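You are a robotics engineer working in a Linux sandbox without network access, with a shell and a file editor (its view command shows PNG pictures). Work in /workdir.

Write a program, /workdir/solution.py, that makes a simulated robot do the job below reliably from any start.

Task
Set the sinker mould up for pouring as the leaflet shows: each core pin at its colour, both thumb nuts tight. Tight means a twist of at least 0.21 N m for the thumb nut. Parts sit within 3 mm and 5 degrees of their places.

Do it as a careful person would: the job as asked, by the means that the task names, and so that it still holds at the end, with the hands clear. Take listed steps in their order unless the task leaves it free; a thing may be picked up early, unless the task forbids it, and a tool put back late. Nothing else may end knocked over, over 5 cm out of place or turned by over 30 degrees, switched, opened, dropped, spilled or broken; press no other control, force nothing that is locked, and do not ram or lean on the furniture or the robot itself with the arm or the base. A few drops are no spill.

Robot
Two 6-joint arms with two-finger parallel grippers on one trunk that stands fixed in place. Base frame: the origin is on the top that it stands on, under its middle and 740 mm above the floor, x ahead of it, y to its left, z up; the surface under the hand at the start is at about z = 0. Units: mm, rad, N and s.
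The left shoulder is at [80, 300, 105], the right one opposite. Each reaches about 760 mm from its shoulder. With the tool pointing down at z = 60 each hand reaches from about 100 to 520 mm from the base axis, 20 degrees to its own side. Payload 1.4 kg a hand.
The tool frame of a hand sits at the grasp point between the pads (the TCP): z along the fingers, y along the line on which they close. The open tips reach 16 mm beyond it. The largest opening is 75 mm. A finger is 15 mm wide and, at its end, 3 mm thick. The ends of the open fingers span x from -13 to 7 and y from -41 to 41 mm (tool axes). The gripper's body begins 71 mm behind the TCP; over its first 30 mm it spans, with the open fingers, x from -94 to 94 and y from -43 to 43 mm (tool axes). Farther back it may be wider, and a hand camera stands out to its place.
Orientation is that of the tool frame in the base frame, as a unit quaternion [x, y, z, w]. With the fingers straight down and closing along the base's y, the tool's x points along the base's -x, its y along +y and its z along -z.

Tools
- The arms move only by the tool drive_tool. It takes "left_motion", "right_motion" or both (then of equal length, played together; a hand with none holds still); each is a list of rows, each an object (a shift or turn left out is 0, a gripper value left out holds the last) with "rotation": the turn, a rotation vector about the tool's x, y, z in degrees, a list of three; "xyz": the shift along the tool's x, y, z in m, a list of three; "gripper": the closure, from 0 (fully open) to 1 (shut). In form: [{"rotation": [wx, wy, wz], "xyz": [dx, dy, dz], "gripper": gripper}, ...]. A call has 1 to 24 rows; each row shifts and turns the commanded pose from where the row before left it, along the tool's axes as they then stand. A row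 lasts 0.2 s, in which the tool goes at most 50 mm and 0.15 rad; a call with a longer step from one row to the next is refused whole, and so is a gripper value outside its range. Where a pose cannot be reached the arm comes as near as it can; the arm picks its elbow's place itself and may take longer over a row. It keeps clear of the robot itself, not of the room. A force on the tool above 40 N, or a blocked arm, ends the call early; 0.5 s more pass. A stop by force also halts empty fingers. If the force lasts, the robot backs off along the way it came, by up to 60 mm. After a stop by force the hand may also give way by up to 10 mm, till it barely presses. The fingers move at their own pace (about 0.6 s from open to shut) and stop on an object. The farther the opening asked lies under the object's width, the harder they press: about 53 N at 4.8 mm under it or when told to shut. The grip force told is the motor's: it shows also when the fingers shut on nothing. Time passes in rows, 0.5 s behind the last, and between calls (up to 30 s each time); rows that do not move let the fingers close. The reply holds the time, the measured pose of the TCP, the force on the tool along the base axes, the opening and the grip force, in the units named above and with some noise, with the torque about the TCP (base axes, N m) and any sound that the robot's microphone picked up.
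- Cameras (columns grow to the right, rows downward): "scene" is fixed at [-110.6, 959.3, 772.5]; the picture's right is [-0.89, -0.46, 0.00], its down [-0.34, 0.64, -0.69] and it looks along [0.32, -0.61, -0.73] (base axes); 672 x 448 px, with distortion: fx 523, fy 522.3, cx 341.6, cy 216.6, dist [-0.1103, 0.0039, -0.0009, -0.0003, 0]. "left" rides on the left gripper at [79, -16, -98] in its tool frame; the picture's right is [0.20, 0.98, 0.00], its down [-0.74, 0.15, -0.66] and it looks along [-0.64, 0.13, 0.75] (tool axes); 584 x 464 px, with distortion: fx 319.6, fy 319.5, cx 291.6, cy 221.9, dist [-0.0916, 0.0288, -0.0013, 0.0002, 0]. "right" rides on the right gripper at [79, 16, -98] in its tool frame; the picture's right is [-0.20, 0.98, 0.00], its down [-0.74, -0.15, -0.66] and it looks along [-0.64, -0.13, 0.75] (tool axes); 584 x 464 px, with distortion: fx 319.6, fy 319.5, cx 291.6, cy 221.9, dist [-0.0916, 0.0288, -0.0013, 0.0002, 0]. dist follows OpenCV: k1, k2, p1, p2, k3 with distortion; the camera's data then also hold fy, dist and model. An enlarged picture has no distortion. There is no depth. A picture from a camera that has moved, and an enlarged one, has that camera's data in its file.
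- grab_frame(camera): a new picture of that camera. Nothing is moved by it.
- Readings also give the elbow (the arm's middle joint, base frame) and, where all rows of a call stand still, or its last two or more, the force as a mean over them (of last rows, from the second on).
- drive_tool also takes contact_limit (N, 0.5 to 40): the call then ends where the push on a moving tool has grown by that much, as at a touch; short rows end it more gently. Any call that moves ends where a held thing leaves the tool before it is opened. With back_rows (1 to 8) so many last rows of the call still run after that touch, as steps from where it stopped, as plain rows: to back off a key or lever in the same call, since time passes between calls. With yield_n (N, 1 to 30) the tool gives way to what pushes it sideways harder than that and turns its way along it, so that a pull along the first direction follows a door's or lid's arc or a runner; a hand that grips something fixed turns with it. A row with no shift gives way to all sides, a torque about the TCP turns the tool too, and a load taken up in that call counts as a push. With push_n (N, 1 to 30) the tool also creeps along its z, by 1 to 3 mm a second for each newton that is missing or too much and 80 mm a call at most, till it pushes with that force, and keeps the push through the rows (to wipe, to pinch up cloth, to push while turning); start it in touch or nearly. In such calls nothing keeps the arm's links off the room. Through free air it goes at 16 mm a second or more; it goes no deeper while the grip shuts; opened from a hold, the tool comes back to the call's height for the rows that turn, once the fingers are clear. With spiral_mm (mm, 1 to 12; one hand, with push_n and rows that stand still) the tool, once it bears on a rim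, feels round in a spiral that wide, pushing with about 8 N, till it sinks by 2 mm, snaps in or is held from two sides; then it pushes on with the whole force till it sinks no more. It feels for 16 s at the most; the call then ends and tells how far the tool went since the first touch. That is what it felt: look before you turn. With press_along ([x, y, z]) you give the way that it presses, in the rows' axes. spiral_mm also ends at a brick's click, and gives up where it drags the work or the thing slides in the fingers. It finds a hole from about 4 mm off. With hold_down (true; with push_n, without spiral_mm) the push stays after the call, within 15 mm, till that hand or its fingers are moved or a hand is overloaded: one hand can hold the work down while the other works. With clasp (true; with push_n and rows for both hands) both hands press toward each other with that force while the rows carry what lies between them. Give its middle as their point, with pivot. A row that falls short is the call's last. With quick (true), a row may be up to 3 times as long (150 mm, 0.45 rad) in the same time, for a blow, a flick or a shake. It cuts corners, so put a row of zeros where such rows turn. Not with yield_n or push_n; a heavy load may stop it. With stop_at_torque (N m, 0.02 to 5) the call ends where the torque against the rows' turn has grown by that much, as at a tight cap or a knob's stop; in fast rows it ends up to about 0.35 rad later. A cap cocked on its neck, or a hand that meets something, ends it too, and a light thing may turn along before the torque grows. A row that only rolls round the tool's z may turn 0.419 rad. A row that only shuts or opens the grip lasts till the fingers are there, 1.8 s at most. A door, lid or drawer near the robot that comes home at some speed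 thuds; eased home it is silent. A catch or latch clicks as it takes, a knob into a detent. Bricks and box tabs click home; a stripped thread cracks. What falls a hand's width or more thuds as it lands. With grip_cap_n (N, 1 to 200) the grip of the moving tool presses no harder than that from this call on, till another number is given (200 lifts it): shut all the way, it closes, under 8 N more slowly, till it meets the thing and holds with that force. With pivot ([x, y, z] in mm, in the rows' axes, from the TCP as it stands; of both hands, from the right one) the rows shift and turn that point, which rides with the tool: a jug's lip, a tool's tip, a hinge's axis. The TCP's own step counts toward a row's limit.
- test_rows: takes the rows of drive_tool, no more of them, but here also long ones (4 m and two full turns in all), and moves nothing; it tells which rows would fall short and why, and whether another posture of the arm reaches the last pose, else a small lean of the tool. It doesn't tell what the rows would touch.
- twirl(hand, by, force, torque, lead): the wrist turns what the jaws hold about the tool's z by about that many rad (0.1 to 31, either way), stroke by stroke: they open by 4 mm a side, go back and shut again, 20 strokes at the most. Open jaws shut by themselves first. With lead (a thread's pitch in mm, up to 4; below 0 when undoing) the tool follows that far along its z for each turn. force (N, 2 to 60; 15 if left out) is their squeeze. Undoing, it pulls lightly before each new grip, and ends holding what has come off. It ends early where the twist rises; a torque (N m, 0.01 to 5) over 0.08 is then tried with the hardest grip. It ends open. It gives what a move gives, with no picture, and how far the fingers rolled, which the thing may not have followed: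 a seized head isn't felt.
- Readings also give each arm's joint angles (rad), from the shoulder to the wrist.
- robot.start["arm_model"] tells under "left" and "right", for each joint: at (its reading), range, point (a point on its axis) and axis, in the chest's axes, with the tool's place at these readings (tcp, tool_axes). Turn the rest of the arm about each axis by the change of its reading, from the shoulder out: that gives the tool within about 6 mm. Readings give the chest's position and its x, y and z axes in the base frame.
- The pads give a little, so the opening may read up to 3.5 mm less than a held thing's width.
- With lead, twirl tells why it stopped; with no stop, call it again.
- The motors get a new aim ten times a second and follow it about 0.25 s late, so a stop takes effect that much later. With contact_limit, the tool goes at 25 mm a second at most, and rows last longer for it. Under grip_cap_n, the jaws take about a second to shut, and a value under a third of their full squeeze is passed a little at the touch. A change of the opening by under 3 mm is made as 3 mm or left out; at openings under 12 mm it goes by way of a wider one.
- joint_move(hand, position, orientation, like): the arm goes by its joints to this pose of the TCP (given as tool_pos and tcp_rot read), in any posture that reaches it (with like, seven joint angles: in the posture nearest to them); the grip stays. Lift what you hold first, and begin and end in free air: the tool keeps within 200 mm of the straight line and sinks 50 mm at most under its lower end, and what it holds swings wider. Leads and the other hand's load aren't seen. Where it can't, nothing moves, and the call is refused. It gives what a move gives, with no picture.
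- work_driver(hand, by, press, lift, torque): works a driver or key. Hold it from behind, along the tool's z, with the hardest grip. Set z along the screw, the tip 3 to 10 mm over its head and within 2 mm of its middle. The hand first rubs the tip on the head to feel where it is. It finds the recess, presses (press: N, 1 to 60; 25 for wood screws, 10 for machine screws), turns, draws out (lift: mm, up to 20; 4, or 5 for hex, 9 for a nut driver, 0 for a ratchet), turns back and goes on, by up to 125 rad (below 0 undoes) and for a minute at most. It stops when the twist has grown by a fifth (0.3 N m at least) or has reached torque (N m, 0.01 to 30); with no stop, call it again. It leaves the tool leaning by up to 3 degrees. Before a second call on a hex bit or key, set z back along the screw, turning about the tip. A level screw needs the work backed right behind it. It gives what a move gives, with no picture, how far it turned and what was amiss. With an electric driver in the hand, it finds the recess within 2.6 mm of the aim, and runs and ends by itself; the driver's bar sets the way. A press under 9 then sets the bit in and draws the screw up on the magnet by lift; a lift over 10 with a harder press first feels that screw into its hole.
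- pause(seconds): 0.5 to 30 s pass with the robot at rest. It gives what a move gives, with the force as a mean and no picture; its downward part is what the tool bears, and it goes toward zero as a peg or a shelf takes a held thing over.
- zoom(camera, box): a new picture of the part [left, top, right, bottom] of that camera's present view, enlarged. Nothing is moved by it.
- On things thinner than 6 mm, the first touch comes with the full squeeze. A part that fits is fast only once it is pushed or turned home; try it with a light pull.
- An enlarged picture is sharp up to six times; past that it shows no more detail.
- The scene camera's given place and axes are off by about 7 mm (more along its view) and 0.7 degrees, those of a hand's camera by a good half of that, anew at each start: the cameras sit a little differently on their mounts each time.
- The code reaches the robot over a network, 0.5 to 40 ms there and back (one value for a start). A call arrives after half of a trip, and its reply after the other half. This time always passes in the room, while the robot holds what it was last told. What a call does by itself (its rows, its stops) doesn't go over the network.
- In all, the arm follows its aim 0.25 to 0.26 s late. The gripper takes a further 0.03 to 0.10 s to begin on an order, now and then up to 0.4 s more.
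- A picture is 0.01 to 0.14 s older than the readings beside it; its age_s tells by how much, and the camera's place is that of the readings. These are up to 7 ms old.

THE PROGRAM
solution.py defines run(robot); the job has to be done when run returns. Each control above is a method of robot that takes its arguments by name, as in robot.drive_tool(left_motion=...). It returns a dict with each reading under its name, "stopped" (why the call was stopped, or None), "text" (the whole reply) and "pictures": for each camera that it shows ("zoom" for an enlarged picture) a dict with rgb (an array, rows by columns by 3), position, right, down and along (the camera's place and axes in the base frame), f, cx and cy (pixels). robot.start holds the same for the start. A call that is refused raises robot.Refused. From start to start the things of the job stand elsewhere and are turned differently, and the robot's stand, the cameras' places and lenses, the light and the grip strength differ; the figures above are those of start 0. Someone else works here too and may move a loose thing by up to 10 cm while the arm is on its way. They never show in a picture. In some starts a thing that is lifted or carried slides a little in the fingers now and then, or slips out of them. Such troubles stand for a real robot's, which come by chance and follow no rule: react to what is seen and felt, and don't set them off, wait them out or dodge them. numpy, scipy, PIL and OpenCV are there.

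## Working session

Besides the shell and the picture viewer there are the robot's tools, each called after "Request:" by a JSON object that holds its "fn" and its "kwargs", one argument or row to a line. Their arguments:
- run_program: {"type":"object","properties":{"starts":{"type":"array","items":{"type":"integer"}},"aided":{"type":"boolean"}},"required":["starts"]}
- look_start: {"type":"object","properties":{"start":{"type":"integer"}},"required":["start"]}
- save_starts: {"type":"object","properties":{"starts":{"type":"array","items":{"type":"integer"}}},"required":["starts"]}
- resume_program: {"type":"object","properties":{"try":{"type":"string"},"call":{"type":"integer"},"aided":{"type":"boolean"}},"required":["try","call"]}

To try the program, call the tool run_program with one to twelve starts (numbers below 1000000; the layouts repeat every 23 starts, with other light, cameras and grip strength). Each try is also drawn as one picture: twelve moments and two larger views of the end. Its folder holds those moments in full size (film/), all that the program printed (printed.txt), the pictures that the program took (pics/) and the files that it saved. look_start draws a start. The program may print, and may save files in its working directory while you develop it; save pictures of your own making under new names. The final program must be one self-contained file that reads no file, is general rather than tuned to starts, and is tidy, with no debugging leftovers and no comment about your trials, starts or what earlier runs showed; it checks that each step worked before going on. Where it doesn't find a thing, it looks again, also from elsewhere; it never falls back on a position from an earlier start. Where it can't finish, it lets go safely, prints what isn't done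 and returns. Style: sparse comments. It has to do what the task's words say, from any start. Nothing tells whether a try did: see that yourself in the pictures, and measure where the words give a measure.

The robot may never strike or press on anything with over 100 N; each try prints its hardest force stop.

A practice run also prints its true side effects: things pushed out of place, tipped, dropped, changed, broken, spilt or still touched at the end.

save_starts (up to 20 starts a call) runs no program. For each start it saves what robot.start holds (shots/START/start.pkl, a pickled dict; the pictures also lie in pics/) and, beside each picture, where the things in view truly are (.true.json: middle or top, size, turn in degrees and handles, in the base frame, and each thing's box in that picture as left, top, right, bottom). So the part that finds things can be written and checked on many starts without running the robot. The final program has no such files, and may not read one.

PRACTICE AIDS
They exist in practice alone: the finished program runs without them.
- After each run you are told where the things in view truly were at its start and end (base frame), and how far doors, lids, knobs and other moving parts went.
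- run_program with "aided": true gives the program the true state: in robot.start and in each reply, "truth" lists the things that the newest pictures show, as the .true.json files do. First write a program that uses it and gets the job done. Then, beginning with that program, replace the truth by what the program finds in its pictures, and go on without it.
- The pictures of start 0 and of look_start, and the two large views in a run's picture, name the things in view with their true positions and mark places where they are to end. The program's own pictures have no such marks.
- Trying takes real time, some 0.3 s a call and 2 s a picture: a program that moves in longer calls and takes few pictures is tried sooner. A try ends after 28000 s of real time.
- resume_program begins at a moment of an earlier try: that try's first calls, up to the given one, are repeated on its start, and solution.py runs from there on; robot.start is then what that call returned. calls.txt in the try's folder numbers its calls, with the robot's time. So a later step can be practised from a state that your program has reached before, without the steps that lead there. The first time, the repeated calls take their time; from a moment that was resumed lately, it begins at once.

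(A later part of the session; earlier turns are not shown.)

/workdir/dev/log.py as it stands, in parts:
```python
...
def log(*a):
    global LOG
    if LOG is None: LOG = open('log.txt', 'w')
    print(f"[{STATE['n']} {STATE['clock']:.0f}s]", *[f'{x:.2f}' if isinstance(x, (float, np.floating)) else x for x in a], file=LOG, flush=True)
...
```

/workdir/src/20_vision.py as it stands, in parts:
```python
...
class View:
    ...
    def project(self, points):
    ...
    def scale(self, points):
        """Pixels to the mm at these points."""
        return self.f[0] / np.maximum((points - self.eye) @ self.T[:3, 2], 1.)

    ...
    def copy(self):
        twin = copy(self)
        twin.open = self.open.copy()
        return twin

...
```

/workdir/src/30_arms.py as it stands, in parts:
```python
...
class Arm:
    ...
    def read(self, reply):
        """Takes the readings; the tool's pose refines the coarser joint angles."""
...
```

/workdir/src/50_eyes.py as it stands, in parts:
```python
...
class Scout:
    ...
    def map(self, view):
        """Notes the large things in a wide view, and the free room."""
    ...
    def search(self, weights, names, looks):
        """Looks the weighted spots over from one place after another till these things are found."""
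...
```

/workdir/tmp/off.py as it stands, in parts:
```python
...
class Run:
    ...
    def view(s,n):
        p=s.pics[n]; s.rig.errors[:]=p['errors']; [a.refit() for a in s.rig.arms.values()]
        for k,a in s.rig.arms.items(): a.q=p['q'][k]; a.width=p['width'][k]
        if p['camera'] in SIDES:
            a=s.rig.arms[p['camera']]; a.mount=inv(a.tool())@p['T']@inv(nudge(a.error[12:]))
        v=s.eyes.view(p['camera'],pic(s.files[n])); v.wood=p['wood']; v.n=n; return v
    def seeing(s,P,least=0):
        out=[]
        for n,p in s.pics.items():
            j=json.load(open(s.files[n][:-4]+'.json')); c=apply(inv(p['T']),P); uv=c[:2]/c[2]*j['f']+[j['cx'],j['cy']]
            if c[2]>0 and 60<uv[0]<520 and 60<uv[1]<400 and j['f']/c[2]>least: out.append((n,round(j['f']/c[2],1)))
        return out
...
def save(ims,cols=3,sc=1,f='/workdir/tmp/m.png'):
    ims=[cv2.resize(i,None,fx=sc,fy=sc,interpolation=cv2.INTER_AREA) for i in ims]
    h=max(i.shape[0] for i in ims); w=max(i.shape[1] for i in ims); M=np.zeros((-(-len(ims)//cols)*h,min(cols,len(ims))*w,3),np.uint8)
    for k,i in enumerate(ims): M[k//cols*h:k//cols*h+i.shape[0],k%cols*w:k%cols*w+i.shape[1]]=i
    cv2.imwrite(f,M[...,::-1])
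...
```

View /workdir/tmp/m.png

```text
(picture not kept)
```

```bash
cd /workdir && cat > tmp/dw.py <<'EOF'
import glob,re,sys
for d in sorted(sum((glob.glob(f'runs/{p}_start*') for p in sys.argv[1:]),[])):
    on=False; row=[]
    for l in open(d+'/log.txt'):
        if '=====' in l: on="'dowel'" in l; row=[]
        if not on: continue
        m=re.search(r'press z \S+ miss \[(.*?)\] (\d+)',l)
        if m: v=[float(x) for x in m[1].split()]; row.append(f'{m[2]}N:{v[2]:.1f}')
        m=re.search(r'glide z \S+ miss \[(.*?)\] \(0.08',l)
        if m: v=[float(x) for x in m[1].split()]; row.append(f'g:{v[2]:.1f}({v[0]:.1f},{v[1]:.1f})')
        m=re.search(r'load (\S+) w (\S+) \[(.*?)\] \[(.*?),',l)
        if m: row=[f'load{m[1]} w{m[2]} [{" ".join(m[3].split())}] t{m[4]}']
        m=re.search(r'placed dowel (\S+) \[(.*?)\]',l)
        if m: print(d[5:],' '.join(row),'=> s',m[1],m[2].split()[:3]); row=[]
EOF
python tmp/dw.py 021 022
cat > tmp/t.py <<'EOF'
exec(open('/workdir/tmp/off.py').read())
r=Run('runs/022_start31')
ims=[]
for n in [187,192,201,210,223,224,234,237,238]:
    im=r.view(n).rgb.copy(); cv2.putText(im,str(n),(5,20),0,0.7,(255,255,0),2); ims.append(im)
save(ims,3,0.8)
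EOF
python tmp/t.py
```

```text
021_start0 load0.74 w8.80 [0.37 0.65 20.09] t-0.001 g:1.6(0.4,0.2) 9N:0.2 15N:-1.4 22N:-4.2 => s 0.88 ['-0.19', '-0.03', '-0.04']
021_start0 load0.65 w8.50 [-0.45 0.64 19.02] t-0.004 g:1.7(1.0,-0.0) 9N:-2.2 15N:-0.9 22N:-1.1 => s 0.91 ['-0.', '0.12', '0.08']
021_start1 load0.56 w8.60 [-0.31 0.19 19.63] t-0.001 g:1.4(0.8,1.3) 9N:-2.8 15N:-2.0 22N:-2.0 => s 0.91 ['0.13', '-0.32', '-0.06']
021_start1 load0.70 w8.70 [-1.37 0.12 20.13] t-0.005 g:2.0(0.3,-0.3) 9N:-1.0 15N:-0.4 22N:-4.3 => s 0.90 ['0.16', '0.26', '0.24']
021_start12 load0.50 w8.40 [0.42 -0.09 19.24] t-0.001 g:1.7(0.5,0.6) 9N:1.1 15N:-0.9 22N:-0.8 => s 0.86 ['-0.23', '-0.02', '-0.08']
021_start12 load0.65 w8.40 [0.04 0. 18.96] t-0.006 g:2.2(0.1,0.0) 9N:-1.5 15N:-0.1 22N:-0.1 => s 0.92 ['0.', '-0.04', '0.06']
021_start13 load0.68 w8.60 [0.01 1.05 19.69] t0.0 g:3.2(0.2,0.1) 9N:1.8 15N:0.3 22N:0.3 => s 0.87 ['-0.11', '-0.09', '0.41']
021_start13 load0.79 w8.90 [0.35 1.07 20.05] t-0.047 g:2.5(0.4,0.5) 9N:-0.1 15N:2.1 22N:-1.4 => s 0.92 ['0.11', '0.12', '0.47']
021_start14 load0.86 w8.80 [0.58 0.63 19.91] t-0.004 g:2.2(0.6,-0.4) 9N:-1.1 15N:-0.7 22N:-4.1 => s 0.96 ['0.07', '0.3', '0.18']
021_start14 load0.75 w8.80 [0.16 0.56 18.84] t-0.005 g:1.8(-0.3,0.1) 9N:1.0 15N:-1.4 22N:-3.9 => s 0.95 ['0.07', '-0.09', '0.35']
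021_start16 load0.69 w8.70 [0.52 0.45 19.22] t-0.003 g:1.7(0.4,0.1) 9N:-2.2 15N:-0.9 22N:-4.8 => s 0.89 ['0.28', '-0.22', '0.4']
021_start19 load0.57 w8.50 [-0.53 0.4 19.79] t-0.002 g:2.6(0.7,0.1) 9N:-1.3 15N:-0.6 22N:-0.6 => s 0.87 ['-0.19', '-0.23', '0.21']
021_start2 load0.65 w8.50 [-4.18 -0.1 18.71] t0.497 g:1.9(-0.5,0.0) 9N:0.8 15N:1.4 22N:-1.4 => s 0.92 ['-0.35', '0.12', '0.04']
021_start2 load0.75 w8.50 [-0.38 -0.37 20.3] t-0.0 g:2.6(0.9,-0.1) 9N:-0.7 15N:0.0 22N:0.0 => s 0.95 ['-0.13', '0.15', '0.26']
021_start3 load0.74 w8.50 [0.48 0.16 20.32] t-0.002 g:2.5(0.7,-0.8) 9N:-1.4 15N:-0.5 22N:-0.6 => s 0.93 ['0.08', '0.08', '0.43']
021_start3 load0.86 w8.50 [4.85 0.06 17.79] t-0.33 g:2.8(0.2,-0.1) 9N:0.5 15N:-0.3 22N:-0.2 => s 0.90 ['-0.05', '0.14', '0.25']
021_start6 load0.67 w8.80 [-0.15 -0.28 18.8] t-0.003 g:2.6(-0.5,-0.7) 9N:2.5 g:2.4(-0.2,-0.3) 9N:2.5 g:2.5(-0.3,-0.6) 9N:2.6 g:1.1(0.1,0.1) 9N:0.2 15N:-1.2 22N:-4.6 => s 0.86 ['-0.07', '-0.03', '0.03']
021_start6 load0.76 w8.50 [-0.11 -0.38 20.] t-0.001 g:1.7(-0.1,0.1) 9N:-1.0 15N:0.2 22N:0.3 => s 0.94 ['0.13', '-0.08', '0.34']
021_start7 load0.72 w8.60 [-0.44 0.34 20.5] t-0.001 g:1.6(-0.2,0.2) 9N:-1.8 15N:-0.4 22N:-0.4 => s 0.93 ['-0.26', '-0.12', '-0.35']
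021_start7 load0.88 w8.60 [-4.35 0.39 17.4] t0.508 g:2.6(0.2,0.4) 9N:-1.5 15N:-0.4 22N:-0.5 => s 0.91 ['0.45', '0.58', '0.68']
021_start9 load0.71 w8.50 [-0.36 0.75 19.94] t-0.001 g:1.6(0.4,0.3) 9N:-1.6 15N:-0.5 22N:-0.7 => s 0.93 ['0.06', '0.28', '0.35']
021_start9 load0.64 w8.70 [-0.76 0.69 19.01] t0.17 g:1.3(0.2,-0.1) 9N:-2.2 15N:-1.4 22N:-3.7 => s 0.94 ['-0.09', '-0.39', '0.44']
022_start25 load0.58 w8.70 [-0.01 0.73 18.61] t-0.002 g:1.0(0.4,0.3) 9N:-2.4 15N:-0.6 22N:-1.7 => s 0.87 ['0.06', '-0.34', '-0.24']
022_start27 load0.72 w8.40 [0.11 0.26 21.] t-0.002 g:2.3(0.2,0.8) 9N:1.4 15N:-0.6 22N:-0.7 => s 0.90 ['-0.03', '-0.08', '0.32']
022_start27 load0.91 w8.40 [2.29 0.18 18.85] t-0.342 g:1.8(-0.3,0.4) 9N:-1.5 15N:-0.3 22N:-0.4 => s 0.91 ['0.18', '-0.33', '0.05']
022_start31 load0.69 w8.60 [-0.63 0.34 18.76] t-0.001 g:2.6(0.7,0.1) 9N:-1.1 15N:-0.2 22N:-0.4 => s 0.89 ['0.04', '0.44', '-0.18']
022_start31 load0.44 w8.80 [-0.15 0.61 20.95] t-0.149 g:0.8(0.5,0.4) 9N:0.8 15N:5.3 22N:5.2 => s 0.51 ['-2.9', '-5.44', '-9.1']
022_start31  => s 0.31 ['-1.93', '0.69', '-9.01']
022_start31  => s 0.51 ['-0.36', '-1.4', '0.2']
022_start34 load0.66 w9.00 [-1.31 0.39 19.29] t0.004 g:3.0(-0.0,0.1) 9N:1.4 15N:-0.4 22N:-0.5 => s 0.91 ['-0.19', '-0.09', '0.1']
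022_start34 load0.68 w8.40 [-0.59 0.52 19.07] t-0.01 g:2.1(0.1,0.2) 9N:-1.2 15N:-0.3 22N:-0.2 => s 0.94 ['0.26', '0.05', '0.28']
022_start38 load0.65 w8.50 [0.34 0.5 18.45] t-0.005 g:1.9(0.2,-0.4) 9N:0.8 15N:-0.7 22N:-0.8 => s 0.90 ['-0.12', '-0.17', '0.2']
022_start38 load0.78 w8.50 [0.72 0.57 18.79] t-0.002 g:1.7(0.5,0.3) 9N:-1.5 15N:-0.7 22N:-0.6 => s 0.92 ['0.09', '0.17', '0.05']
022_start39 load0.69 w8.60 [0.45 0.29 18.83] t-0.005 g:1.1(0.6,0.3) 9N:-2.5 15N:-1.7 22N:-1.8 => s 0.91 ['0.02', '-0.34', '-0.15']
022_start39 load0.66 w8.80 [-2.74 0.29 19.26] t0.339 g:3.1(-0.1,0.5) 9N:-1.0 15N:-0.2 22N:-3.0 => s 0.92 ['-0.06', '-0.07', '-0.01']
022_start40 load0.63 w8.70 [-0.05 0.31 19.32] t0.0 g:2.1(0.2,-0.1) 9N:-1.8 15N:-0.7 22N:-0.8 => s 0.91 ['0.01', '-0.23', '0.06']
022_start40 load0.73 w8.70 [0.18 0.45 19.31] t-0.002 g:2.1(-0.0,-0.0) 9N:-0.4 15N:-0.0 22N:-0.7 => s 0.93 ['-0.23', '0.04', '0.49']
022_start41 load0.58 w8.30 [-0.56 0.24 19.48] t-0.001 g:2.2(0.0,0.3) 9N:1.4 15N:-0.1 22N:-0.6 => s 0.88 ['-0.15', '-0.08', '0.08']
022_start41 load0.62 w8.70 [-1.5 0.19 19.34] t0.17 g:2.4(0.7,0.1) 9N:-1.1 15N:0.5 22N:-2.3 => s 0.91 ['-0.03', '-0.02', '0.45']
022_start42 load0.77 w8.60 [0.91 0.09 19.57] t-0.005 g:2.2(0.8,0.1) 9N:-1.5 15N:-1.1 22N:-1.1 => s 0.91 ['-0.1', '0.16', '-0.06']
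022_start42 load0.69 w8.60 [-1.2 0.23 19.52] t-0.001 g:2.2(0.8,-0.2) 9N:-0.9 15N:-0.1 22N:-0.6 => s 0.93 ['-0.03', '0.19', '0.4']
022_start43 load0.67 w8.90 [-1.01 0.5 19.51] t0.005 g:1.8(0.1,0.7) 9N:0.7 15N:-3.1 22N:-4.4 => s 0.87 ['-0.32', '0.05', '-0.17']
022_start43 load0.67 w8.20 [0.65 0.7 18.36] t-0.002 g:2.3(-0.8,-0.7) 9N:2.3 g:2.2(-1.2,-1.3) 9N:2.3 g:2.3(-1.8,-1.0) 9N:2.1 15N:10.1 22N:10.0 => s 0.41 ['-0.19', '-0.46', '-4.12']
022_start43  => s 0.36 ['-1.02', '-0.23', '-17.94']
022_start43  => s 0.35 ['0.23', '0.06', '-7.35']
022_start43  => s 0.36 ['0.23', '-0.33', '-14.29']
022_start43  => s 0.35 ['0.13', '-0.06', '-7.57']
022_start44 load0.58 w8.60 [-0.43 0.07 17.31] t-0.002 g:2.2(0.7,-0.3) 9N:-1.6 15N:-0.5 22N:-0.8 => s 0.90 ['-0.2', '-0.06', '0.25']
022_start44 load0.58 w8.60 [-3.14 0.01 18.51] t0.342 g:2.6(-0.6,-0.4) 9N:-1.3 15N:-0.5 22N:-2.2 => s 0.88 ['-0.49', '-0.07', '0.43']
022_start45 load0.73 w8.70 [-0.36 0.42 19.33] t-0.001 g:3.0(-0.2,-0.0) 9N:-0.6 15N:1.6 22N:-1.2 => s 0.95 ['-0.24', '-0.03', '0.22']
022_start45 load0.62 w8.70 [-0.31 0.51 19.9] t-0.002 g:2.3(0.2,-0.0) 9N:1.4 15N:1.1 22N:-2.6 => s 0.93 ['-0.22', '0.04', '0.1']
```

View /workdir/tmp/m.png

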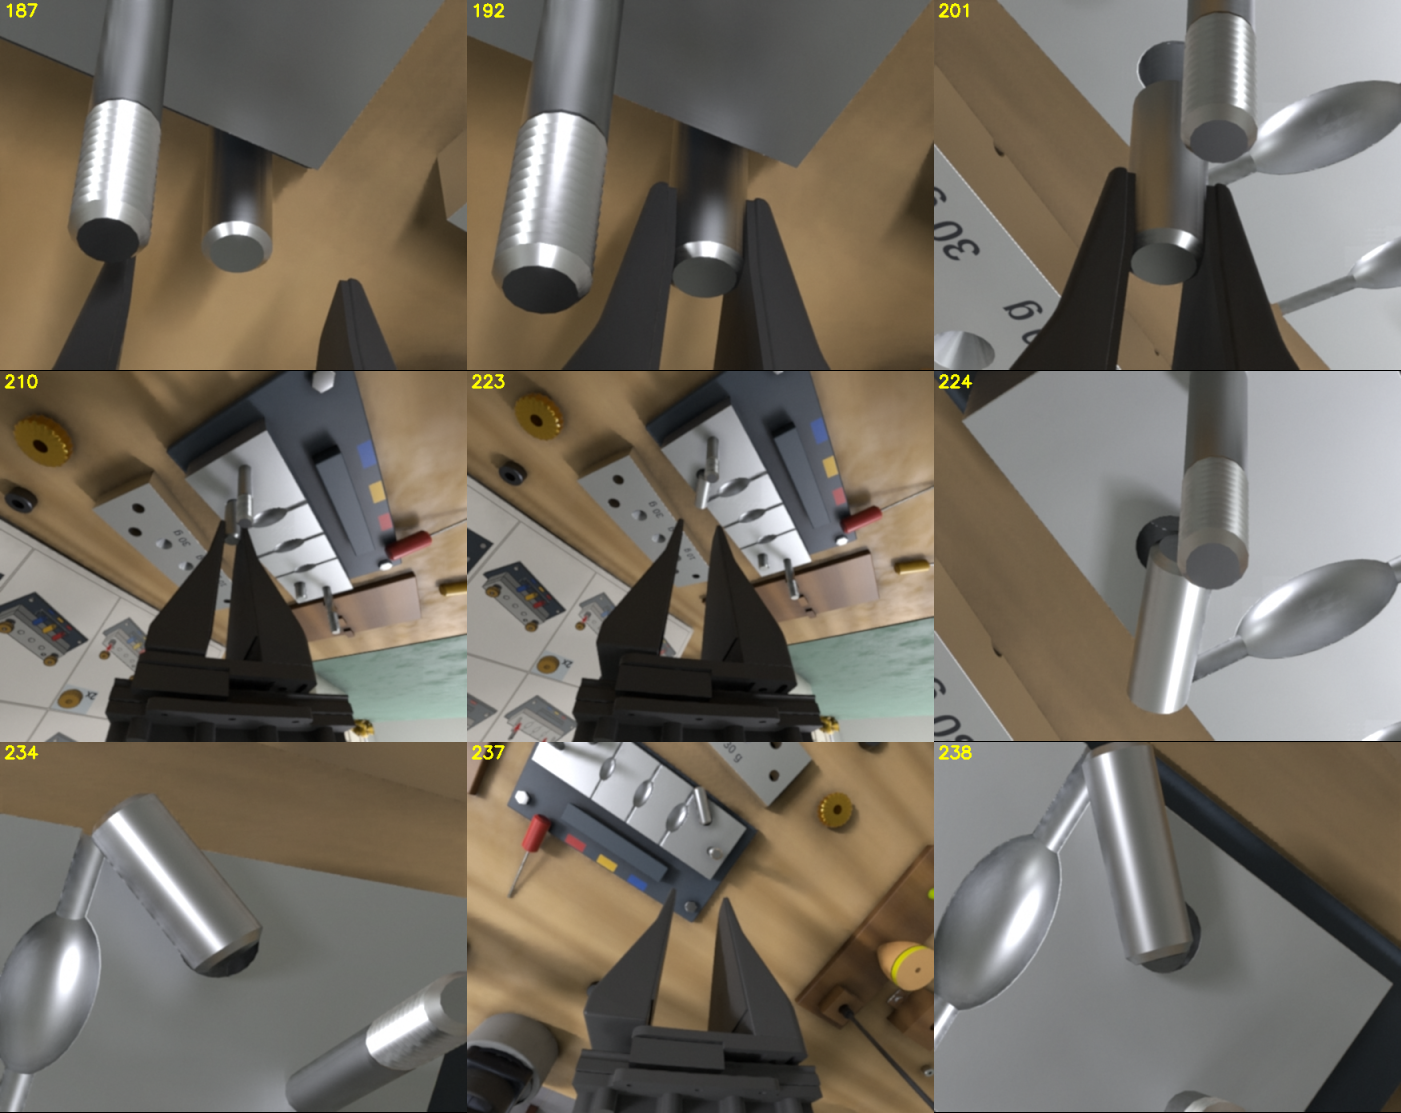

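```bash
cd /workdir
cat src/50_eyes.py
```

```text
# ---------------------------------------------------------------- looking

SPOTS = GRID[20:86:2, ::2].reshape(-1, 3)  # where parts are looked for
MOULD_SPAN = np.array([(x, y, z) for x in (-85, 0, 85) for y, z in ((-72, 8), (27, 26))], float)


class Eyes:
    def __init__(self, robot, rig):
        self.robot, self.rig = robot, rig
        self.lenses = robot.start['pictures']
        self.woods = {camera: [] for camera in self.lenses}
        for camera, picture in self.lenses.items():
            self.note_wood(self.view(camera, picture))

    def note_wood(self, view):
        uv = view.project(SPOTS[abs(SPOTS[:, 1]) < 550])
        uv = uv[view.shows(uv)]
        woods = self.woods[view.camera]
        if len(uv) > 60:
            shade = shades(sample(view.rgb, uv))
            woods.append(np.median(shade[shade[:, 1] < np.percentile(shade[:, 1], 15) + 0.12], 0))
        view.wood = np.median(woods, 0)

    def view(self, camera, picture):
        q = self.rig.arms[camera].q if camera in SIDES else None
        view = View(picture, self.rig.camera(camera, q), camera, q)
        if self.woods[camera]:
            view.wood = np.median(self.woods[camera], 0)
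        for arm in self.rig.arms.values():
            frames, own = arm.frames(arm.q), arm.name == camera
            for body in hand_bodies(arm.width, own):
                view.hide(apply(frames[-1], body), 1.5 if own else 12)
            for link, balls in LINK_BALLS.items():
                view.hide(apply(frames[link], balls[:, :3]), balls[0, 3])
        view.hide(POLE[:, :3], 25)
        return view

    def wide(self, camera):
        view = self.view(camera, self.robot.grab_frame(camera=camera)['pictures'][camera])
        self.note_wood(view)
        return view

    def finder(self, camera):
        """The camera's present field of view, without taking a picture."""
        return self.view(camera, self.lenses[camera])

    def zoom(self, finder, middle, times):
        size = np.ceil(finder.size / np.clip(times, 1.05, 6))
        corner = np.round(np.clip(middle - size / 2, 0, finder.size - size))
        reply = self.robot.zoom(camera=finder.camera, box=[int(v) for v in (*corner, *corner + size)])
        return self.view(finder.camera, reply['pictures']['zoom'])

    def close(self, camera, points, margin):
        """An enlarged view of these points and a margin round them."""
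        finder = self.finder(camera)
        uv, rim = finder.project(points), margin * finder.scale(points.mean(0))
        low, high = (np.clip(v, 0, finder.size) for v in (uv.min(0) - rim, uv.max(0) + rim))
        return self.zoom(finder, (low + high) / 2, (finder.size / (high - low + 1)).min())

    def tiles(self, wide, weights):
        """Enlarged views that cover the weighted spots, the likeliest first."""
        weights = weights * wide.sees(SPOTS)
        if not weights.any():
            return
        times = np.clip(1.8 / np.average(wide.scale(SPOTS), weights=weights), 1.5, 6)
        half, uv = wide.size / times / 2, wide.project(SPOTS)
        ticks = [np.linspace(h, s - h, int(np.ceil((times - 1) / step)) + 1)
                 for h, s, step in zip(half, wide.size, (0.85, 0.8))]
        tiles = [(weights[np.all(abs(uv - middle) < 0.85 * half, 1)].sum(), middle) for middle in product(*ticks)]
        for gain, middle in sorted(tiles, reverse=True):
            if gain > 0.015 * weights.sum():
                yield self.zoom(wide, np.array(middle), times)


def lookouts(arm):
    """Postures from which the hand's camera looks down on the table."""
    low, high = [-2., -0.8, 0.5, 0.7, 0.55, -1.95], [2., 0.9, 2.4, 1.48, 2.59, 1.95]
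    postures = np.random.default_rng(0).uniform(low, high, (8000, 6))
    postures[::2, 3] = high[3]
    return [q for q in postures if 110 < arm.tool(q)[2, 3] < 380
            and arm.camera(q)[2, :3] @ (0, -0.3, 0.95) < -0.68]


class Scout:
    """Moves the arms through free air, calibrates them and finds things."""

    def __init__(self, robot):
        self.robot = robot
        self.rig, self.world = Rig(robot), World()
        self.eyes = Eyes(robot, self.rig)
        self.arms = list(self.rig.arms.values())
        self.lookouts = {arm: lookouts(arm) for arm in self.arms}
        self.feet = {arm: Thing('foot', arm.base) for arm in self.arms}
        self.world.things += self.feet.values()
        self.ready = []
        self.mould = None

    @property
    def shut(self):
        return any(top.placed for top in self.world.named('top'))

    def other(self, arm):
        return self.arms[arm is self.arms[0]]

    def room(self, arm, skip=(), slack=0.):
        return Room(self.world, arm, self.other(arm), skip, slack)

    def margin(self, arm):
        return 18 if arm in self.ready else 32

    def go(self, arm, q, width=None, slack=0.):
        path = route(self.room(arm, slack=slack), q, max(arm.width, width or 0), self.margin(arm))
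        if path is None:
            raise Trouble('no clear way')
        if arm.drift > 200:
            arm.jump(raised(arm, arm.q, arm.tool()[2, 3] + 8))
        arm.follow(path, 0.5 if arm.load else 0.75, width)
        if abs(arm.q - q).max() > 0.12:
            arm.drift = np.inf
            raise Trouble('the arm fell short')

    def go_to_best(self, arm, gain):
        """Goes to the lookout whose view gains most; tells whether there was one."""
        finder, room, rated = self.eyes.finder(arm.name), self.room(arm), []
        for q in self.lookouts[arm]:
            finder.T, finder.q = arm.camera(q), q
            way = abs(q - arm.q).max()
            rated.append((gain(finder) * (way > 0.15) / (1 + 0.12 * way), q))
        rated = sorted((r for r in rated if r[0] > 0), key=lambda r: -r[0])
        clear = (q for _, q in rated if room.at(q, arm.width) > self.margin(arm))
        for q in islice(clear, 5):
            with suppress(Trouble):
                self.go(arm, q)
                return True
        return False

    def rest(self, arm):
        """Folds an arm up out of the way."""
        for swing in (-1., -0.5, 0., 0.2):
            q = np.r_[swing, FOLDED[1:]]
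            if abs(arm.q - q).max() < 0.12:
                return
            if swing > 0 or self.room(arm).at(q, arm.width) > self.margin(arm):
                with suppress(Trouble):
                    self.go(arm, q)
                    return

    def hide_things(self, view, things, margin=2.):
        view = view.copy()
        for thing in things:
            for box in thing.kind.solids:
                view.hide(apply(thing.T, hull(box)), margin)
        return view

    def see_mould(self, view, least=0.55):
        """The mould as it lies in this view; or None."""
        doubt = 2 * self.rig.doubt(view.camera, view.q, self.mould.at)
        reach, turn = 2.5 * np.sqrt(np.linalg.eigvalsh(doubt[:3, :3])[2]), 2 * np.sqrt(doubt[5, 5])
        view = self.hide_things(view, [t for t in self.world.named(*PARTS) if t.name != 'top' or not t.placed])
        seen = locate(view, 'mould', self.mould.T, doubt, max(reach, 4),
                      np.arange(-(turn // 0.025), turn / 0.025) * 0.025, shut_mould if self.shut else open_mould)
        return seen if seen.score > least else None

    def sight(self, view, seen):
        if seen:
            self.rig.sight(view, seen)
            self.mould.T = self.rig.mould
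            for arm, foot in self.feet.items():
                foot.T = arm.base

    def find_mould(self):
        cameras = ['scene']
        for y, arm in product((250, 50, 400, 150, 0), self.arms):
            for camera in cameras:
                found = find_large(self.eyes.wide(camera), 'mould', SPOTS)
                if found and found.score > 0.47:
                    view = self.eyes.close(camera, apply(found.T, MOULD_SPAN), 50)
                    found = locate(view, 'mould', found.T, spread(20, 20, 0.05, 0.1), 10, (-0.03, 0, 0.03))
                    if found.score > 0.6:
                        self.mould = Thing('mould', found.T, placed=True)
                        self.world.things.append(self.mould)
                        self.sight(view, found)
                        return
            spots = SPOTS[norm(SPOTS - (280, y * arm.side, 0)) < 170]
            self.go_to_best(arm, lambda finder: finder.sees(spots).mean() ** 4)
            cameras = [arm.name, 'scene']
        raise Trouble('the mould is not to be seen')

    def calibrate(self, arm):
        """Looks at the mould from the postures that tell most about the arm's errors."""
        def gain(finder):
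            if not finder.sees(apply(self.mould.T, MOULD_SPAN)).all() or any(
                    abs(finder.q - q).max() < 0.35 for q in visited):
                return 0
            blur = spread(0.3, 0.3, 0.002, 0.001) * (norm(finder.eye - self.mould.at) / 250) ** 4
            H, noise = self.rig.influence(arm.name, finder.q, self.mould.at)
            return np.linalg.slogdet(np.eye(6) + np.linalg.solve(noise + blur, H @ self.rig.cov @ H.T))[1]

        visited = []
        for _ in range(16):
            if self.rig.count(arm.name) >= 7:
                self.ready += [arm] * (arm not in self.ready)
                return
            if not self.rig.count('scene') or not visited:
                self.map(self.scene())
            self.rest(self.other(arm))
            if not self.go_to_best(arm, gain):
                unknown = GRID[(self.world.height > 100) & (norm(GRID - self.mould.at) < 400)][::5]
                self.go_to_best(arm, lambda finder: finder.sees(unknown[unknown[:, 0] < 420]).sum())
            view = self.eyes.wide(arm.name)
            seen = self.see_mould(view)
            if seen and all(abs(arm.q - q).max() > 0.2 for q in visited):
                close = self.eyes.close(arm.name, apply(seen.T, MOULD_SPAN), 30)
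                self.sight(close, self.see_mould(close))
                view.T = arm.camera()
            if self.rig.count(arm.name):
                self.map(view)
            visited.append(arm.q)
        raise Trouble(f'the {arm.name} hand does not see the mould')

    def scene(self):
        """A view from the fixed camera, once that has seen the mould; or None."""
        if not self.rig.count('scene'):
            view = self.eyes.close('scene', apply(self.mould.T, MOULD_SPAN), 60)
            seen = self.see_mould(view)
            if not seen:
                return None
            self.sight(view, seen)
        return self.eyes.wide('scene')

    def unmasked(self, view, name):
        """The view without the things that could be taken for one of that name."""
        view = self.hide_things(view, self.world.named(*{'top', 'stand', 'foot'} - {name}))
        if name in ('top', *BOARDS):
            return self.hide_things(view, self.world.named(*{'mould', 'peg board'} - {name}), 0)
        _, block, _, *posts = self.mould.kind.solids
        for box in (block, *posts):
            view.hide(apply(self.mould.T, hull(box)), 1)
        return self.hide_things(view, [thing for thing in self.world.named(*PARTS) if thing.placed])

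    def examine(self, camera, guess, reach):
        """A close look at a loose part; gives it as seen, resting on what is under it."""
        name, kind = guess.name, guess.kind
        view = self.eyes.close(camera, guess.span, reach + 8)
        poses, turns, tilt = [shift(*guess.at)], np.arange(-0.12, 0.13, 0.02), 0.006
        axis = unit(guess.T[:3, 2] * (1, 1, 0))
        if name in COLOURS:
            poses = [lying(way * axis + slope * UP, guess.at) for way in (1, -1) for slope in (-0.12, 0.02, 0.16)]
            tilt = 0.08
        elif name == 'top':
            poses = [pose(rz(heading(guess.T[:, 0]) + turn), guess.at) for turn in (0, np.pi)]
        elif guess.upright:
            turns = (0,)
        else:
            poses = [lying(axis, guess.at)]
        seen = max((locate(view, name, T, spread(15, 6, tilt, 0.01 + np.ptp(turns)), reach, turns) for T in poses),
                   key=lambda thing: thing.score)
        rest = kind.rest if seen.upright else kind.grasp.width / 2 + 15 * abs(seen.T[2, 2])
        sink = 2 if norm(view.eye - seen.at) < 200 and not view.steep(seen.at, 0.6) or name == 'top' else 0.05
        levels = self.world.levels(seen.at, guess) + self.world.levels(apply(seen.T, (0, 0, 20)), guess)
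        drop = min((seen.at[2] - rest - z for z in levels), key=abs)
        if abs(drop) > 2 + sink + 8 / view.scale(seen.at) + 2 * np.sqrt(seen.cov[2, 2]):
            drop = min(0, seen.at[2] - rest)
        if drop:
            spot = view.at_height(view.project(seen.at), seen.at[2] - drop)
            seen = locate(view, name, pose(seen.T[:3, :3], spot), spread(5, sink, tilt, 0.05), 1)
        seen.score *= looks_right(view, name, seen.T)
        return seen

    def rivals(self, found):
        if found.name in BOARDS:
            return [t for t in self.world.named(*BOARDS) if norm(t.at - found.at) < 80]
        return [t for t in self.world.named(*PARTS)
                if norm((t.at - found.at)[:2]) < (22 if t.name == found.name else 14)]

    def note(self, found):
        """Takes a find for a loose thing, unless a better one is in its place."""
        rivals = self.rivals(found)
        if found.plain and not any(t.placed or t.score > found.score for t in rivals):
            self.world.things = [t for t in self.world.things if t not in rivals] + [found]
            for spare in self.world.loose(found.name)[found.kind.count + (found.name in ROUND):]:
                self.world.things.remove(spare)

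    def map(self, view):
        """Notes the large things in a wide view, and the free room."""
        if view is None:
            return
        for name in ('top', *BOARDS):
            if not any(t.placed or t.score > 0.78 for t in self.world.named(name)):
                found = find_large(self.unmasked(view, name), name, SPOTS)
                if found and found.plain:
                    spot = view.at_height(view.project(found.at), found.kind.rest)
                    self.note(Thing(name, pose(rz(heading(found.T[:, 0])), spot), found.score))
        self.world.carve(view)

    def scan(self, view):
        for found in sorted(find_small(self.unmasked(view, ''), SPOTS), key=lambda t: -t.score):
            known = any(t.placed or t.score > min(0.7, found.score - 0.1) for t in self.rivals(found))
            supported = max(self.world.levels(found.at)) > 0 or on_table(view, found.name, found.T)
            if found.plain and supported and view.steep(found.at) and not known:
                self.note(self.examine(view.camera, found, 5))

    def found(self, *names):
        return all(sum(t.placed or t.score > 0.6 for t in self.world.named(name)) >= KINDS[name].count
                   for name in names)

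    def search(self, weights, names, looks):
        """Looks the weighted spots over from one place after another till these things are found."""
        weights = weights.copy()
        for turn in range(looks):
            arm = self.ready[turn % len(self.ready)]
            self.rest(self.other(arm))
            if turn % 3 == 1:
                view = self.scene()
            else:
                likely = weights > 0.02 * weights.max()
                self.go_to_best(arm, lambda finder: weights[likely] @ finder.sees(SPOTS[likely]))
                view = self.eyes.wide(arm.name)
            if view:
                self.map(view)
                for tile in self.eyes.tiles(view, weights):
                    self.scan(tile)
                    if self.found(*names):
                        break
                self.world.carve(view)
                weights[view.sees(SPOTS)] *= 0.2
            if self.found(*names):
                return
```

```bash
cd /workdir && grep -nE "=====|DONE|TROUBLE|MISHAP|STOPPED|LOSE|LOOK_FOR|LAY|PUSH_HOME|CALIBRATE|TEST_ROWS|SOUND|placed|plan|examine \w+ dowel|load" runs/022_start25/log.txt | cut -c1-215 | head -50
```

```text
3:[8 8s] CALIBRATE left
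28:[54 72s] examine left dowel[246.1 617.7  14.1] z[ 0.01 -0.02  1.  ] s0.67 -> dowel[242.5 618.8  22. ] z[ 0.01 -0.01  1.  ] s0.73
39:[86 97s] examine left dowel[223.3 436.5  14. ] z[-0.01 -0.01  1.  ] s0.46 -> dowel[221.9 438.7  22. ] z[0.02 0.01 1.  ] s0.55
44:[100 106s] examine left dowel[211.  327.4  13.9] z[0.03 0.01 1.  ] s0.47 -> dowel[211.1 326.1  14. ] z[ 0. -0.  1.] s0.19
45:[101 106s] examine left dowel[211.7 318.9  14. ] z[ 0.01 -0.01  1.  ] s0.46 -> dowel[212.5 318.8  22. ] z[ 0.   -0.01  1.  ] s0.33
69:[132 143s] ===== ['dowel', 'dowel']
70:[132 143s] plan dowel[242.5 618.8  22. ] z[ 0.01 -0.01  1.  ] s0.73 [54. 13. 27.] left 0.34 slack 0 grasp [ 9.  0. 18.  0.] z [-0.01  0.01 -1.  ] q [-1.07  0.56  1.41  1.13  1.56 -0.04] stop None
72:[135 149s] examine left dowel[242.5 618.8  22. ] z[ 0.01 -0.01  1.  ] s0.73 -> dowel[241.9 621.1  22. ] z[ 0. -0.  1.] s0.78
74:[138 153s] examine left dowel[241.9 621.1  22. ] z[ 0. -0.  1.] s0.78 -> dowel[242.5 621.4  22. ] z[0. 0. 1.] s0.76
76:[143 160s] load 0.70 w 8.70 [-0.1   0.66 18.69] [-0.003, 0.001, -1.0]
78:[150 168s] load 0.58 w 8.70 [-0.01  0.73 18.61] [-0.002, 0.002, -1.0]
87:[168 196s] placed dowel 0.87 [ 0.06 -0.34 -0.24  0.05  0.12 -0.  ]
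88:[168 196s] DONE
89:[168 196s] ===== ['dowel']
90:[168 196s] LOOK_FOR dowel
101:[230 233s] examine scene dowel[352.6  -1.1  14. ] z[0. 0. 1.] s0.45 -> dowel[352.7  -1.2  14. ] z[0. 0. 1.] s0.36
107:[251 269s] examine left dowel[259.3 -19.   13.9] z[-0.01  0.01  1.  ] s0.46 -> dowel[258.6 -18.   14. ] z[-0. -0.  1.] s0.35
109:[258 269s] examine left dowel[418.4 152.   14.1] z[ 0.   -0.01  1.  ] s0.46 -> dowel[401.5 150.9  34.2] z[-0.01 -0.01  1.  ] s0.00
110:[260 269s] plan dowel[221.9 438.7  22. ] z[0.02 0.01 1.  ] s0.55 [-54.  13.  27.] left 0.82 slack 0 grasp [ 9.  0. 18.  0.] z [-0.02 -0.01 -1.  ] q [-0.94 -0.15  2.28  1.    1.55  1.4 ] stop None
112:[263 284s] examine left dowel[221.9 438.7  22. ] z[0.02 0.01 1.  ] s0.55 -> dowel[226.1 442.6  16. ] z[-0.  0.  1.] s0.28
113:[265 286s] LOSE dowel[221.9 438.7  22. ] z[0.02 0.01 1.  ] s0.55
117:[284 289s] examine scene dowel[352.6  -1.   14. ] z[0. 0. 1.] s0.48 -> dowel[352.7  -1.2  14. ] z[0.   0.01 1.  ] s0.35
124:[298 308s] LOOK_FOR dowel
129:[322 318s] examine scene dowel[416.  174.9  14. ] z[-0.01  0.01  1.  ] s0.47 -> dowel[402.8 189.7  26.7] z[0. 0. 1.] s0.34
139:[389 398s] CALIBRATE left
140:[389 398s] CALIBRATE right
168:[456 480s] examine scene dowel[ 87.2 500.2  14. ] z[0. 0. 1.] s0.46 -> dowel[ 87.2 500.3  14. ] z[-0. -0.  1.] s0.26
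173:[493 512s] examine right dowel[358.3 200.9  14. ] z[-0.01 -0.    1.  ] s0.46 -> dowel[358.3 201.3  14. ] z[-0.01 -0.    1.  ] s0.00
174:[496 512s] examine right dowel[408.3 146.9  14. ] z[-0.   -0.01  1.  ] s0.51 -> dowel[408.6 146.4  14. ] z[-0. -0.  1.] s0.00
189:[572 588s] TROUBLE in install no dowel is to be seen
190:[572 588s] MISHAP free_hands
191:[572 588s] ===== ['dowel']
192:[572 588s] LOOK_FOR dowel
194:[580 605s] examine left dowel[412.3 188.4  14. ] z[-0.  0.  1.] s0.47 -> dowel[412.4 187.9  14. ] z[-0.01  0.01  1.  ] s0.27
198:[596 618s] examine scene dowel[ 87.2 500.1  14. ] z[ 0. -0.  1.] s0.54 -> dowel[ 84.9 499.6  14. ] z[0.01 0.01 1.  ] s0.27
210:[661 690s] examine right dowel[408.7 147.1  14. ] z[-0.  0.  1.] s0.54 -> dowel[408.8 147.5  14. ] z[-0.01  0.    1.  ] s0.00
212:[664 690s] examine right dowel[ 248.  -103.6   14.1] z[-0.01 -0.    1.  ] s0.45 -> dowel[ 248.1 -103.4   14. ] z[-0. -0.  1.] s0.37
213:[666 690s] examine right dowel[408.1 147.   14.1] z[ 0.01 -0.01  1.  ] s0.48 -> dowel[394.2 141.1  27.7] z[-0.01 -0.    1.  ] s0.00
216:[676 709s] examine left dowel[222.4  55.7  14. ] z[-0.  0.  1.] s0.46 -> dowel[222.6  56.   14. ] z[0.01 0.   1.  ] s0.37
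217:[678 709s] examine left dowel[222.5  55.7  14. ] z[0. 0. 1.] s0.45 -> dowel[222.6  56.   14. ] z[ 0. -0.  1.] s0.38
218:[682 709s] CALIBRATE left
219:[682 709s] CALIBRATE right
230:[744 782s] examine right dowel[409.  147.   13.9] z[-0.02 -0.01  1.  ] s0.49 -> dowel[408.5 147.1  14. ] z[-0.   -0.01  1.  ] s0.00
237:[772 817s] examine right dowel[284.7 447.8  14. ] z[ 0. -0.  1.] s0.45 -> dowel[285.5 449.5  14. ] z[-0.  0.  1.] s0.00
245:[823 869s] TROUBLE in install no dowel is to be seen
246:[823 869s] MISHAP free_hands
247:[823 869s] ===== ['dowel']
248:[823 869s] LOOK_FOR dowel
251:[843 894s] examine scene dowel[ 87.1 500.1  14. ] z[ 0. -0.  1.] s0.53 -> dowel[ 86.2 499.8  14. ] z[ 0. -0.  1.] s0.25
266:[911 963s] examine right dowel[407.5 146.7  14. ] z[-0. -0.  1.] s0.63 -> dowel[407.8 147.   14. ] z[-0.01  0.01  1.  ] s0.00
```

```bash
cd /workdir && grep -nE "=====|DONE|TROUBLE|STOPPED|LOSE|LAY|SOUND|placed|plan|load" runs/022_start25/log.txt | cut -c1-200 | sed -n 12,50p; cat > tmp/t.py <<'EOF'
exec(open('/workdir/tmp/off.py').read())
r=Run('runs/022_start25')
P=np.array([276,478,5.])
S=r.seeing(P,1.2); print(S[:60])
ims=[]
for n,_ in S[:20]:
    v=r.view(n); uv=v.project(P).astype(int); s=v.scale(P); h=int(45*s)
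    im=cv2.getRectSubPix(v.rgb,(2*h,2*h),tuple(map(float,uv))); m=cv2.getRectSubPix(v.open*255,(2*h,2*h),tuple(map(float,uv)))
    im[m<128]//=2
    im=cv2.resize(im,(280,280)); cv2.putText(im,f'{n} {v.camera}',(5,20),0,0.6,(255,255,0),2); ims.append(im)
save(ims,5,1)
EOF
python tmp/t.py
```

```text
245:[823 869s] TROUBLE in install no dowel is to be seen
247:[823 869s] ===== ['dowel']
297:[1070 1134s] TROUBLE in install no dowel is to be seen
299:[1070 1134s] ===== ['dowel']
355:[1327 1407s] TROUBLE in install no dowel is to be seen
357:[1327 1407s] ===== ['dowel']
399:[1534 1639s] plan dowel[275.6 477.5   5.1] z[ 0.   -1.   -0.01] s0.76 [-54.  13.  27.] left 22.28 slack 0 grasp [ 0. 90. 18.  0.] z [-0.    0.01 -1.  ] q [-0.82  0.2   2.02  0.88  1.56  0.74] stop
405:[1545 1665s] load 0.81 w 8.70 [-0.47  0.54 12.53] [-1.0, -0.001, -0.002]
406:[1547 1667s] LAY dowel [170. 520.   5.] [ 0.87 -0.5   0.  ]
408:[1552 1673s] load 0.94 w 8.70 [-0.52  0.5  12.61] [-1.0, -0.004, -0.002]
411:[1560 1685s] plan dowel[170. 520.   5.] z[-0.87  0.5  -0.  ] s0.80 [-54.  13.  27.] left 14.81 slack 0 grasp [ 9. 58. 18.  1.] z [ 0.46 -0.26 -0.85] q [-1.63  0.33  2.08  1.02  1.09  0.89] stop No
414:[1566 1692s] LOSE dowel[170. 520.   5.] z[-0.87  0.5  -0.  ] s0.80
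418:[1580 1706s] plan dowel[170.2 518.4   5. ] z[-0.87  0.5  -0.  ] s0.75 [-54.  13.  27.] left 14.88 slack 0 grasp [ 9. 58. 18.  1.] z [ 0.46 -0.26 -0.85] q [-1.63  0.33  2.09  1.01  1.08  0.9 ] stop
421:[1585 1716s] LOSE dowel[170.2 518.4   5. ] z[-0.87  0.5  -0.  ] s0.75
425:[1599 1729s] plan dowel[170.2 518.4   5. ] z[-0.87  0.5  -0.  ] s0.74 [-54.  13.  27.] left 14.88 slack 0 grasp [ 9. 58. 18.  1.] z [ 0.46 -0.27 -0.85] q [-1.63  0.33  2.09  1.01  1.08  0.89] stop
428:[1604 1739s] LOSE dowel[170.2 518.4   5. ] z[-0.87  0.5  -0.  ] s0.74
432:[1618 1752s] plan dowel[170.2 518.4   5. ] z[-0.87  0.5  -0.  ] s0.75 [-54.  13.  27.] left 14.88 slack 0 grasp [ 9. 58. 18.  1.] z [ 0.46 -0.26 -0.85] q [-1.63  0.33  2.09  1.01  1.08  0.9 ] stop
435:[1623 1762s] LOSE dowel[170.2 518.4   5. ] z[-0.87  0.5  -0.  ] s0.75
439:[1638 1776s] plan dowel[170.2 518.4   5. ] z[-0.87  0.5  -0.  ] s0.74 [-54.  13.  27.] left 14.88 slack 0 grasp [ 9. 58. 18.  1.] z [ 0.46 -0.27 -0.85] q [-1.63  0.33  2.09  1.01  1.08  0.89] stop
442:[1644 1786s] LOSE dowel[170.2 518.4   5. ] z[-0.87  0.5  -0.  ] s0.74
446:[1658 1800s] plan dowel[170.2 518.4   5. ] z[-0.87  0.5  -0.  ] s0.74 [-54.  13.  27.] left 14.88 slack 0 grasp [ 9. 58. 18.  1.] z [ 0.46 -0.26 -0.85] q [-1.63  0.33  2.09  1.01  1.08  0.9 ] stop
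449:[1663 1809s] LOSE dowel[170.2 518.4   5. ] z[-0.87  0.5  -0.  ] s0.74
453:[1677 1822s] plan dowel[170.2 518.4   5. ] z[-0.87  0.5  -0.  ] s0.73 [-54.  13.  27.] left 14.89 slack 0 grasp [ 9. 58. 18.  1.] z [ 0.46 -0.27 -0.85] q [-1.63  0.33  2.09  1.01  1.08  0.9 ] stop
456:[1682 1832s] LOSE dowel[170.2 518.4   5. ] z[-0.87  0.5  -0.  ] s0.73
460:[1696 1844s] plan dowel[170.2 518.4   5. ] z[-0.87  0.5  -0.  ] s0.74 [-54.  13.  27.] left 14.89 slack 0 grasp [ 9. 58. 18.  1.] z [ 0.46 -0.27 -0.85] q [-1.64  0.33  2.09  1.01  1.08  0.89] stop
463:[1701 1854s] LOSE dowel[170.2 518.4   5. ] z[-0.87  0.5  -0.  ] s0.74
467:[1716 1867s] TROUBLE in install the dowel is not where it was seen
469:[1716 1867s] ===== ['dowel']
470:[1716 1867s] plan dowel[170.2 518.4   5. ] z[-0.87  0.5  -0.  ] s0.74 [-54.  13.  27.] left 14.88 slack 0 grasp [ 9. 58. 18.  1.] z [ 0.46 -0.26 -0.85] q [-1.63  0.33  2.09  1.01  1.08  0.9 ] stop
473:[1721 1877s] LOSE dowel[170.2 518.4   5. ] z[-0.87  0.5  -0.  ] s0.74
477:[1736 1890s] plan dowel[170.2 518.4   5. ] z[-0.87  0.5  -0.  ] s0.76 [-54.  13.  27.] left 14.88 slack 0 grasp [ 9. 58. 18.  1.] z [ 0.46 -0.26 -0.85] q [-1.63  0.33  2.09  1.01  1.08  0.9 ] stop
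480:[1741 1900s] LOSE dowel[170.2 518.4   5. ] z[-0.87  0.5  -0.  ] s0.76
484:[1755 1912s] plan dowel[170.2 518.4   5. ] z[-0.87  0.5  -0.  ] s0.75 [-54.  13.  27.] left 14.87 slack 0 grasp [ 9. 58. 18.  1.] z [ 0.46 -0.26 -0.85] q [-1.63  0.32  2.09  1.01  1.08  0.9 ] stop
487:[1760 1921s] LOSE dowel[170.2 518.4   5. ] z[-0.87  0.5  -0.  ] s0.75
491:[1775 1934s] plan dowel[170.2 518.4   5. ] z[-0.87  0.5  -0.  ] s0.77 [-54.  13.  27.] left 14.88 slack 0 grasp [ 9. 58. 18.  1.] z [ 0.46 -0.27 -0.85] q [-1.63  0.33  2.09  1.01  1.08  0.89] stop
494:[1780 1943s] LOSE dowel[170.2 518.4   5. ] z[-0.87  0.5  -0.  ] s0.77
498:[1795 1956s] plan dowel[170.2 518.4   5. ] z[-0.87  0.5  -0.  ] s0.77 [-54.  13.  27.] left 14.88 slack 0 grasp [ 9. 58. 18.  1.] z [ 0.46 -0.26 -0.85] q [-1.64  0.32  2.09  1.01  1.08  0.9 ] stop
501:[1800 1965s] LOSE dowel[170.2 518.4   5. ] z[-0.87  0.5  -0.  ] s0.77
505:[1814 1977s] plan dowel[170.2 518.4   5. ] z[-0.87  0.5  -0.  ] s0.75 [-54.  13.  27.] left 14.88 slack 0 grasp [ 9. 58. 18.  1.] z [ 0.46 -0.26 -0.85] q [-1.63  0.33  2.09  1.01  1.08  0.9 ] stop
[(8, np.float64(1.9)), (12, np.float64(1.2)), (13, np.float64(1.7)), (19, np.float64(1.5)), (23, np.float64(1.5)), (29, np.float64(2.2)), (34, np.float64(1.4)), (39, np.float64(1.6)), (49, np.float64(1.7)), (68, np.float64(1.6)), (80, np.float64(1.3)), (83, np.float64(1.9)), (95, np.float64(1.7)), (103, np.float64(1.6)), (108, np.float64(1.8)), (151, np.float64(1.2)), (154, np.float64(1.2)), (175, np.float64(1.7)), (182, np.float64(4.3)), (187, np.float64(1.6)), (202, np.float64(1.9)), (215, np.float64(1.3)), (218, np.float64(1.4)), (219, np.float64(1.3)), (222, np.float64(1.3)), (225, np.float64(1.9)), (269, np.float64(1.5)), (277, np.float64(1.8)), (290, np.float64(1.5)), (293, np.float64(1.5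)), (302, np.float64(1.6)), (308, np.float64(1.7)), (318, np.float64(1.7)), (331, np.float64(1.8)), (353, np.float64(1.7)), (385, np.float64(1.6)), (398, np.float64(1.7)), (404, np.float64(1.9)), (408, np.float64(2.0)), (414, np.float64(1.9)), (420, np.float64(2.0)), (426, np.float64(1.8)), (430, np.float64(2.2)), (440, np.float64(1.7)), (459, np.float64(1.7)), (488, np.float64(1.3)), (510, np.float64(1.6)), (534, np.float64(1.8)), (558, np.float64(1.6)), (579, np.float64(1.7)), (586, np.float64(4.3)), (600, np.float64(1.7)), (617, np.float64(1.2)), (625, np.float64(1.5)), (626, np.float64(1.5)), (641, np.float64(1.6)), (656, np.float64(1.3)), (682, np.float64(1.4)), (686, np.float64(1.7)), (692, np.float64(1.7))]
```

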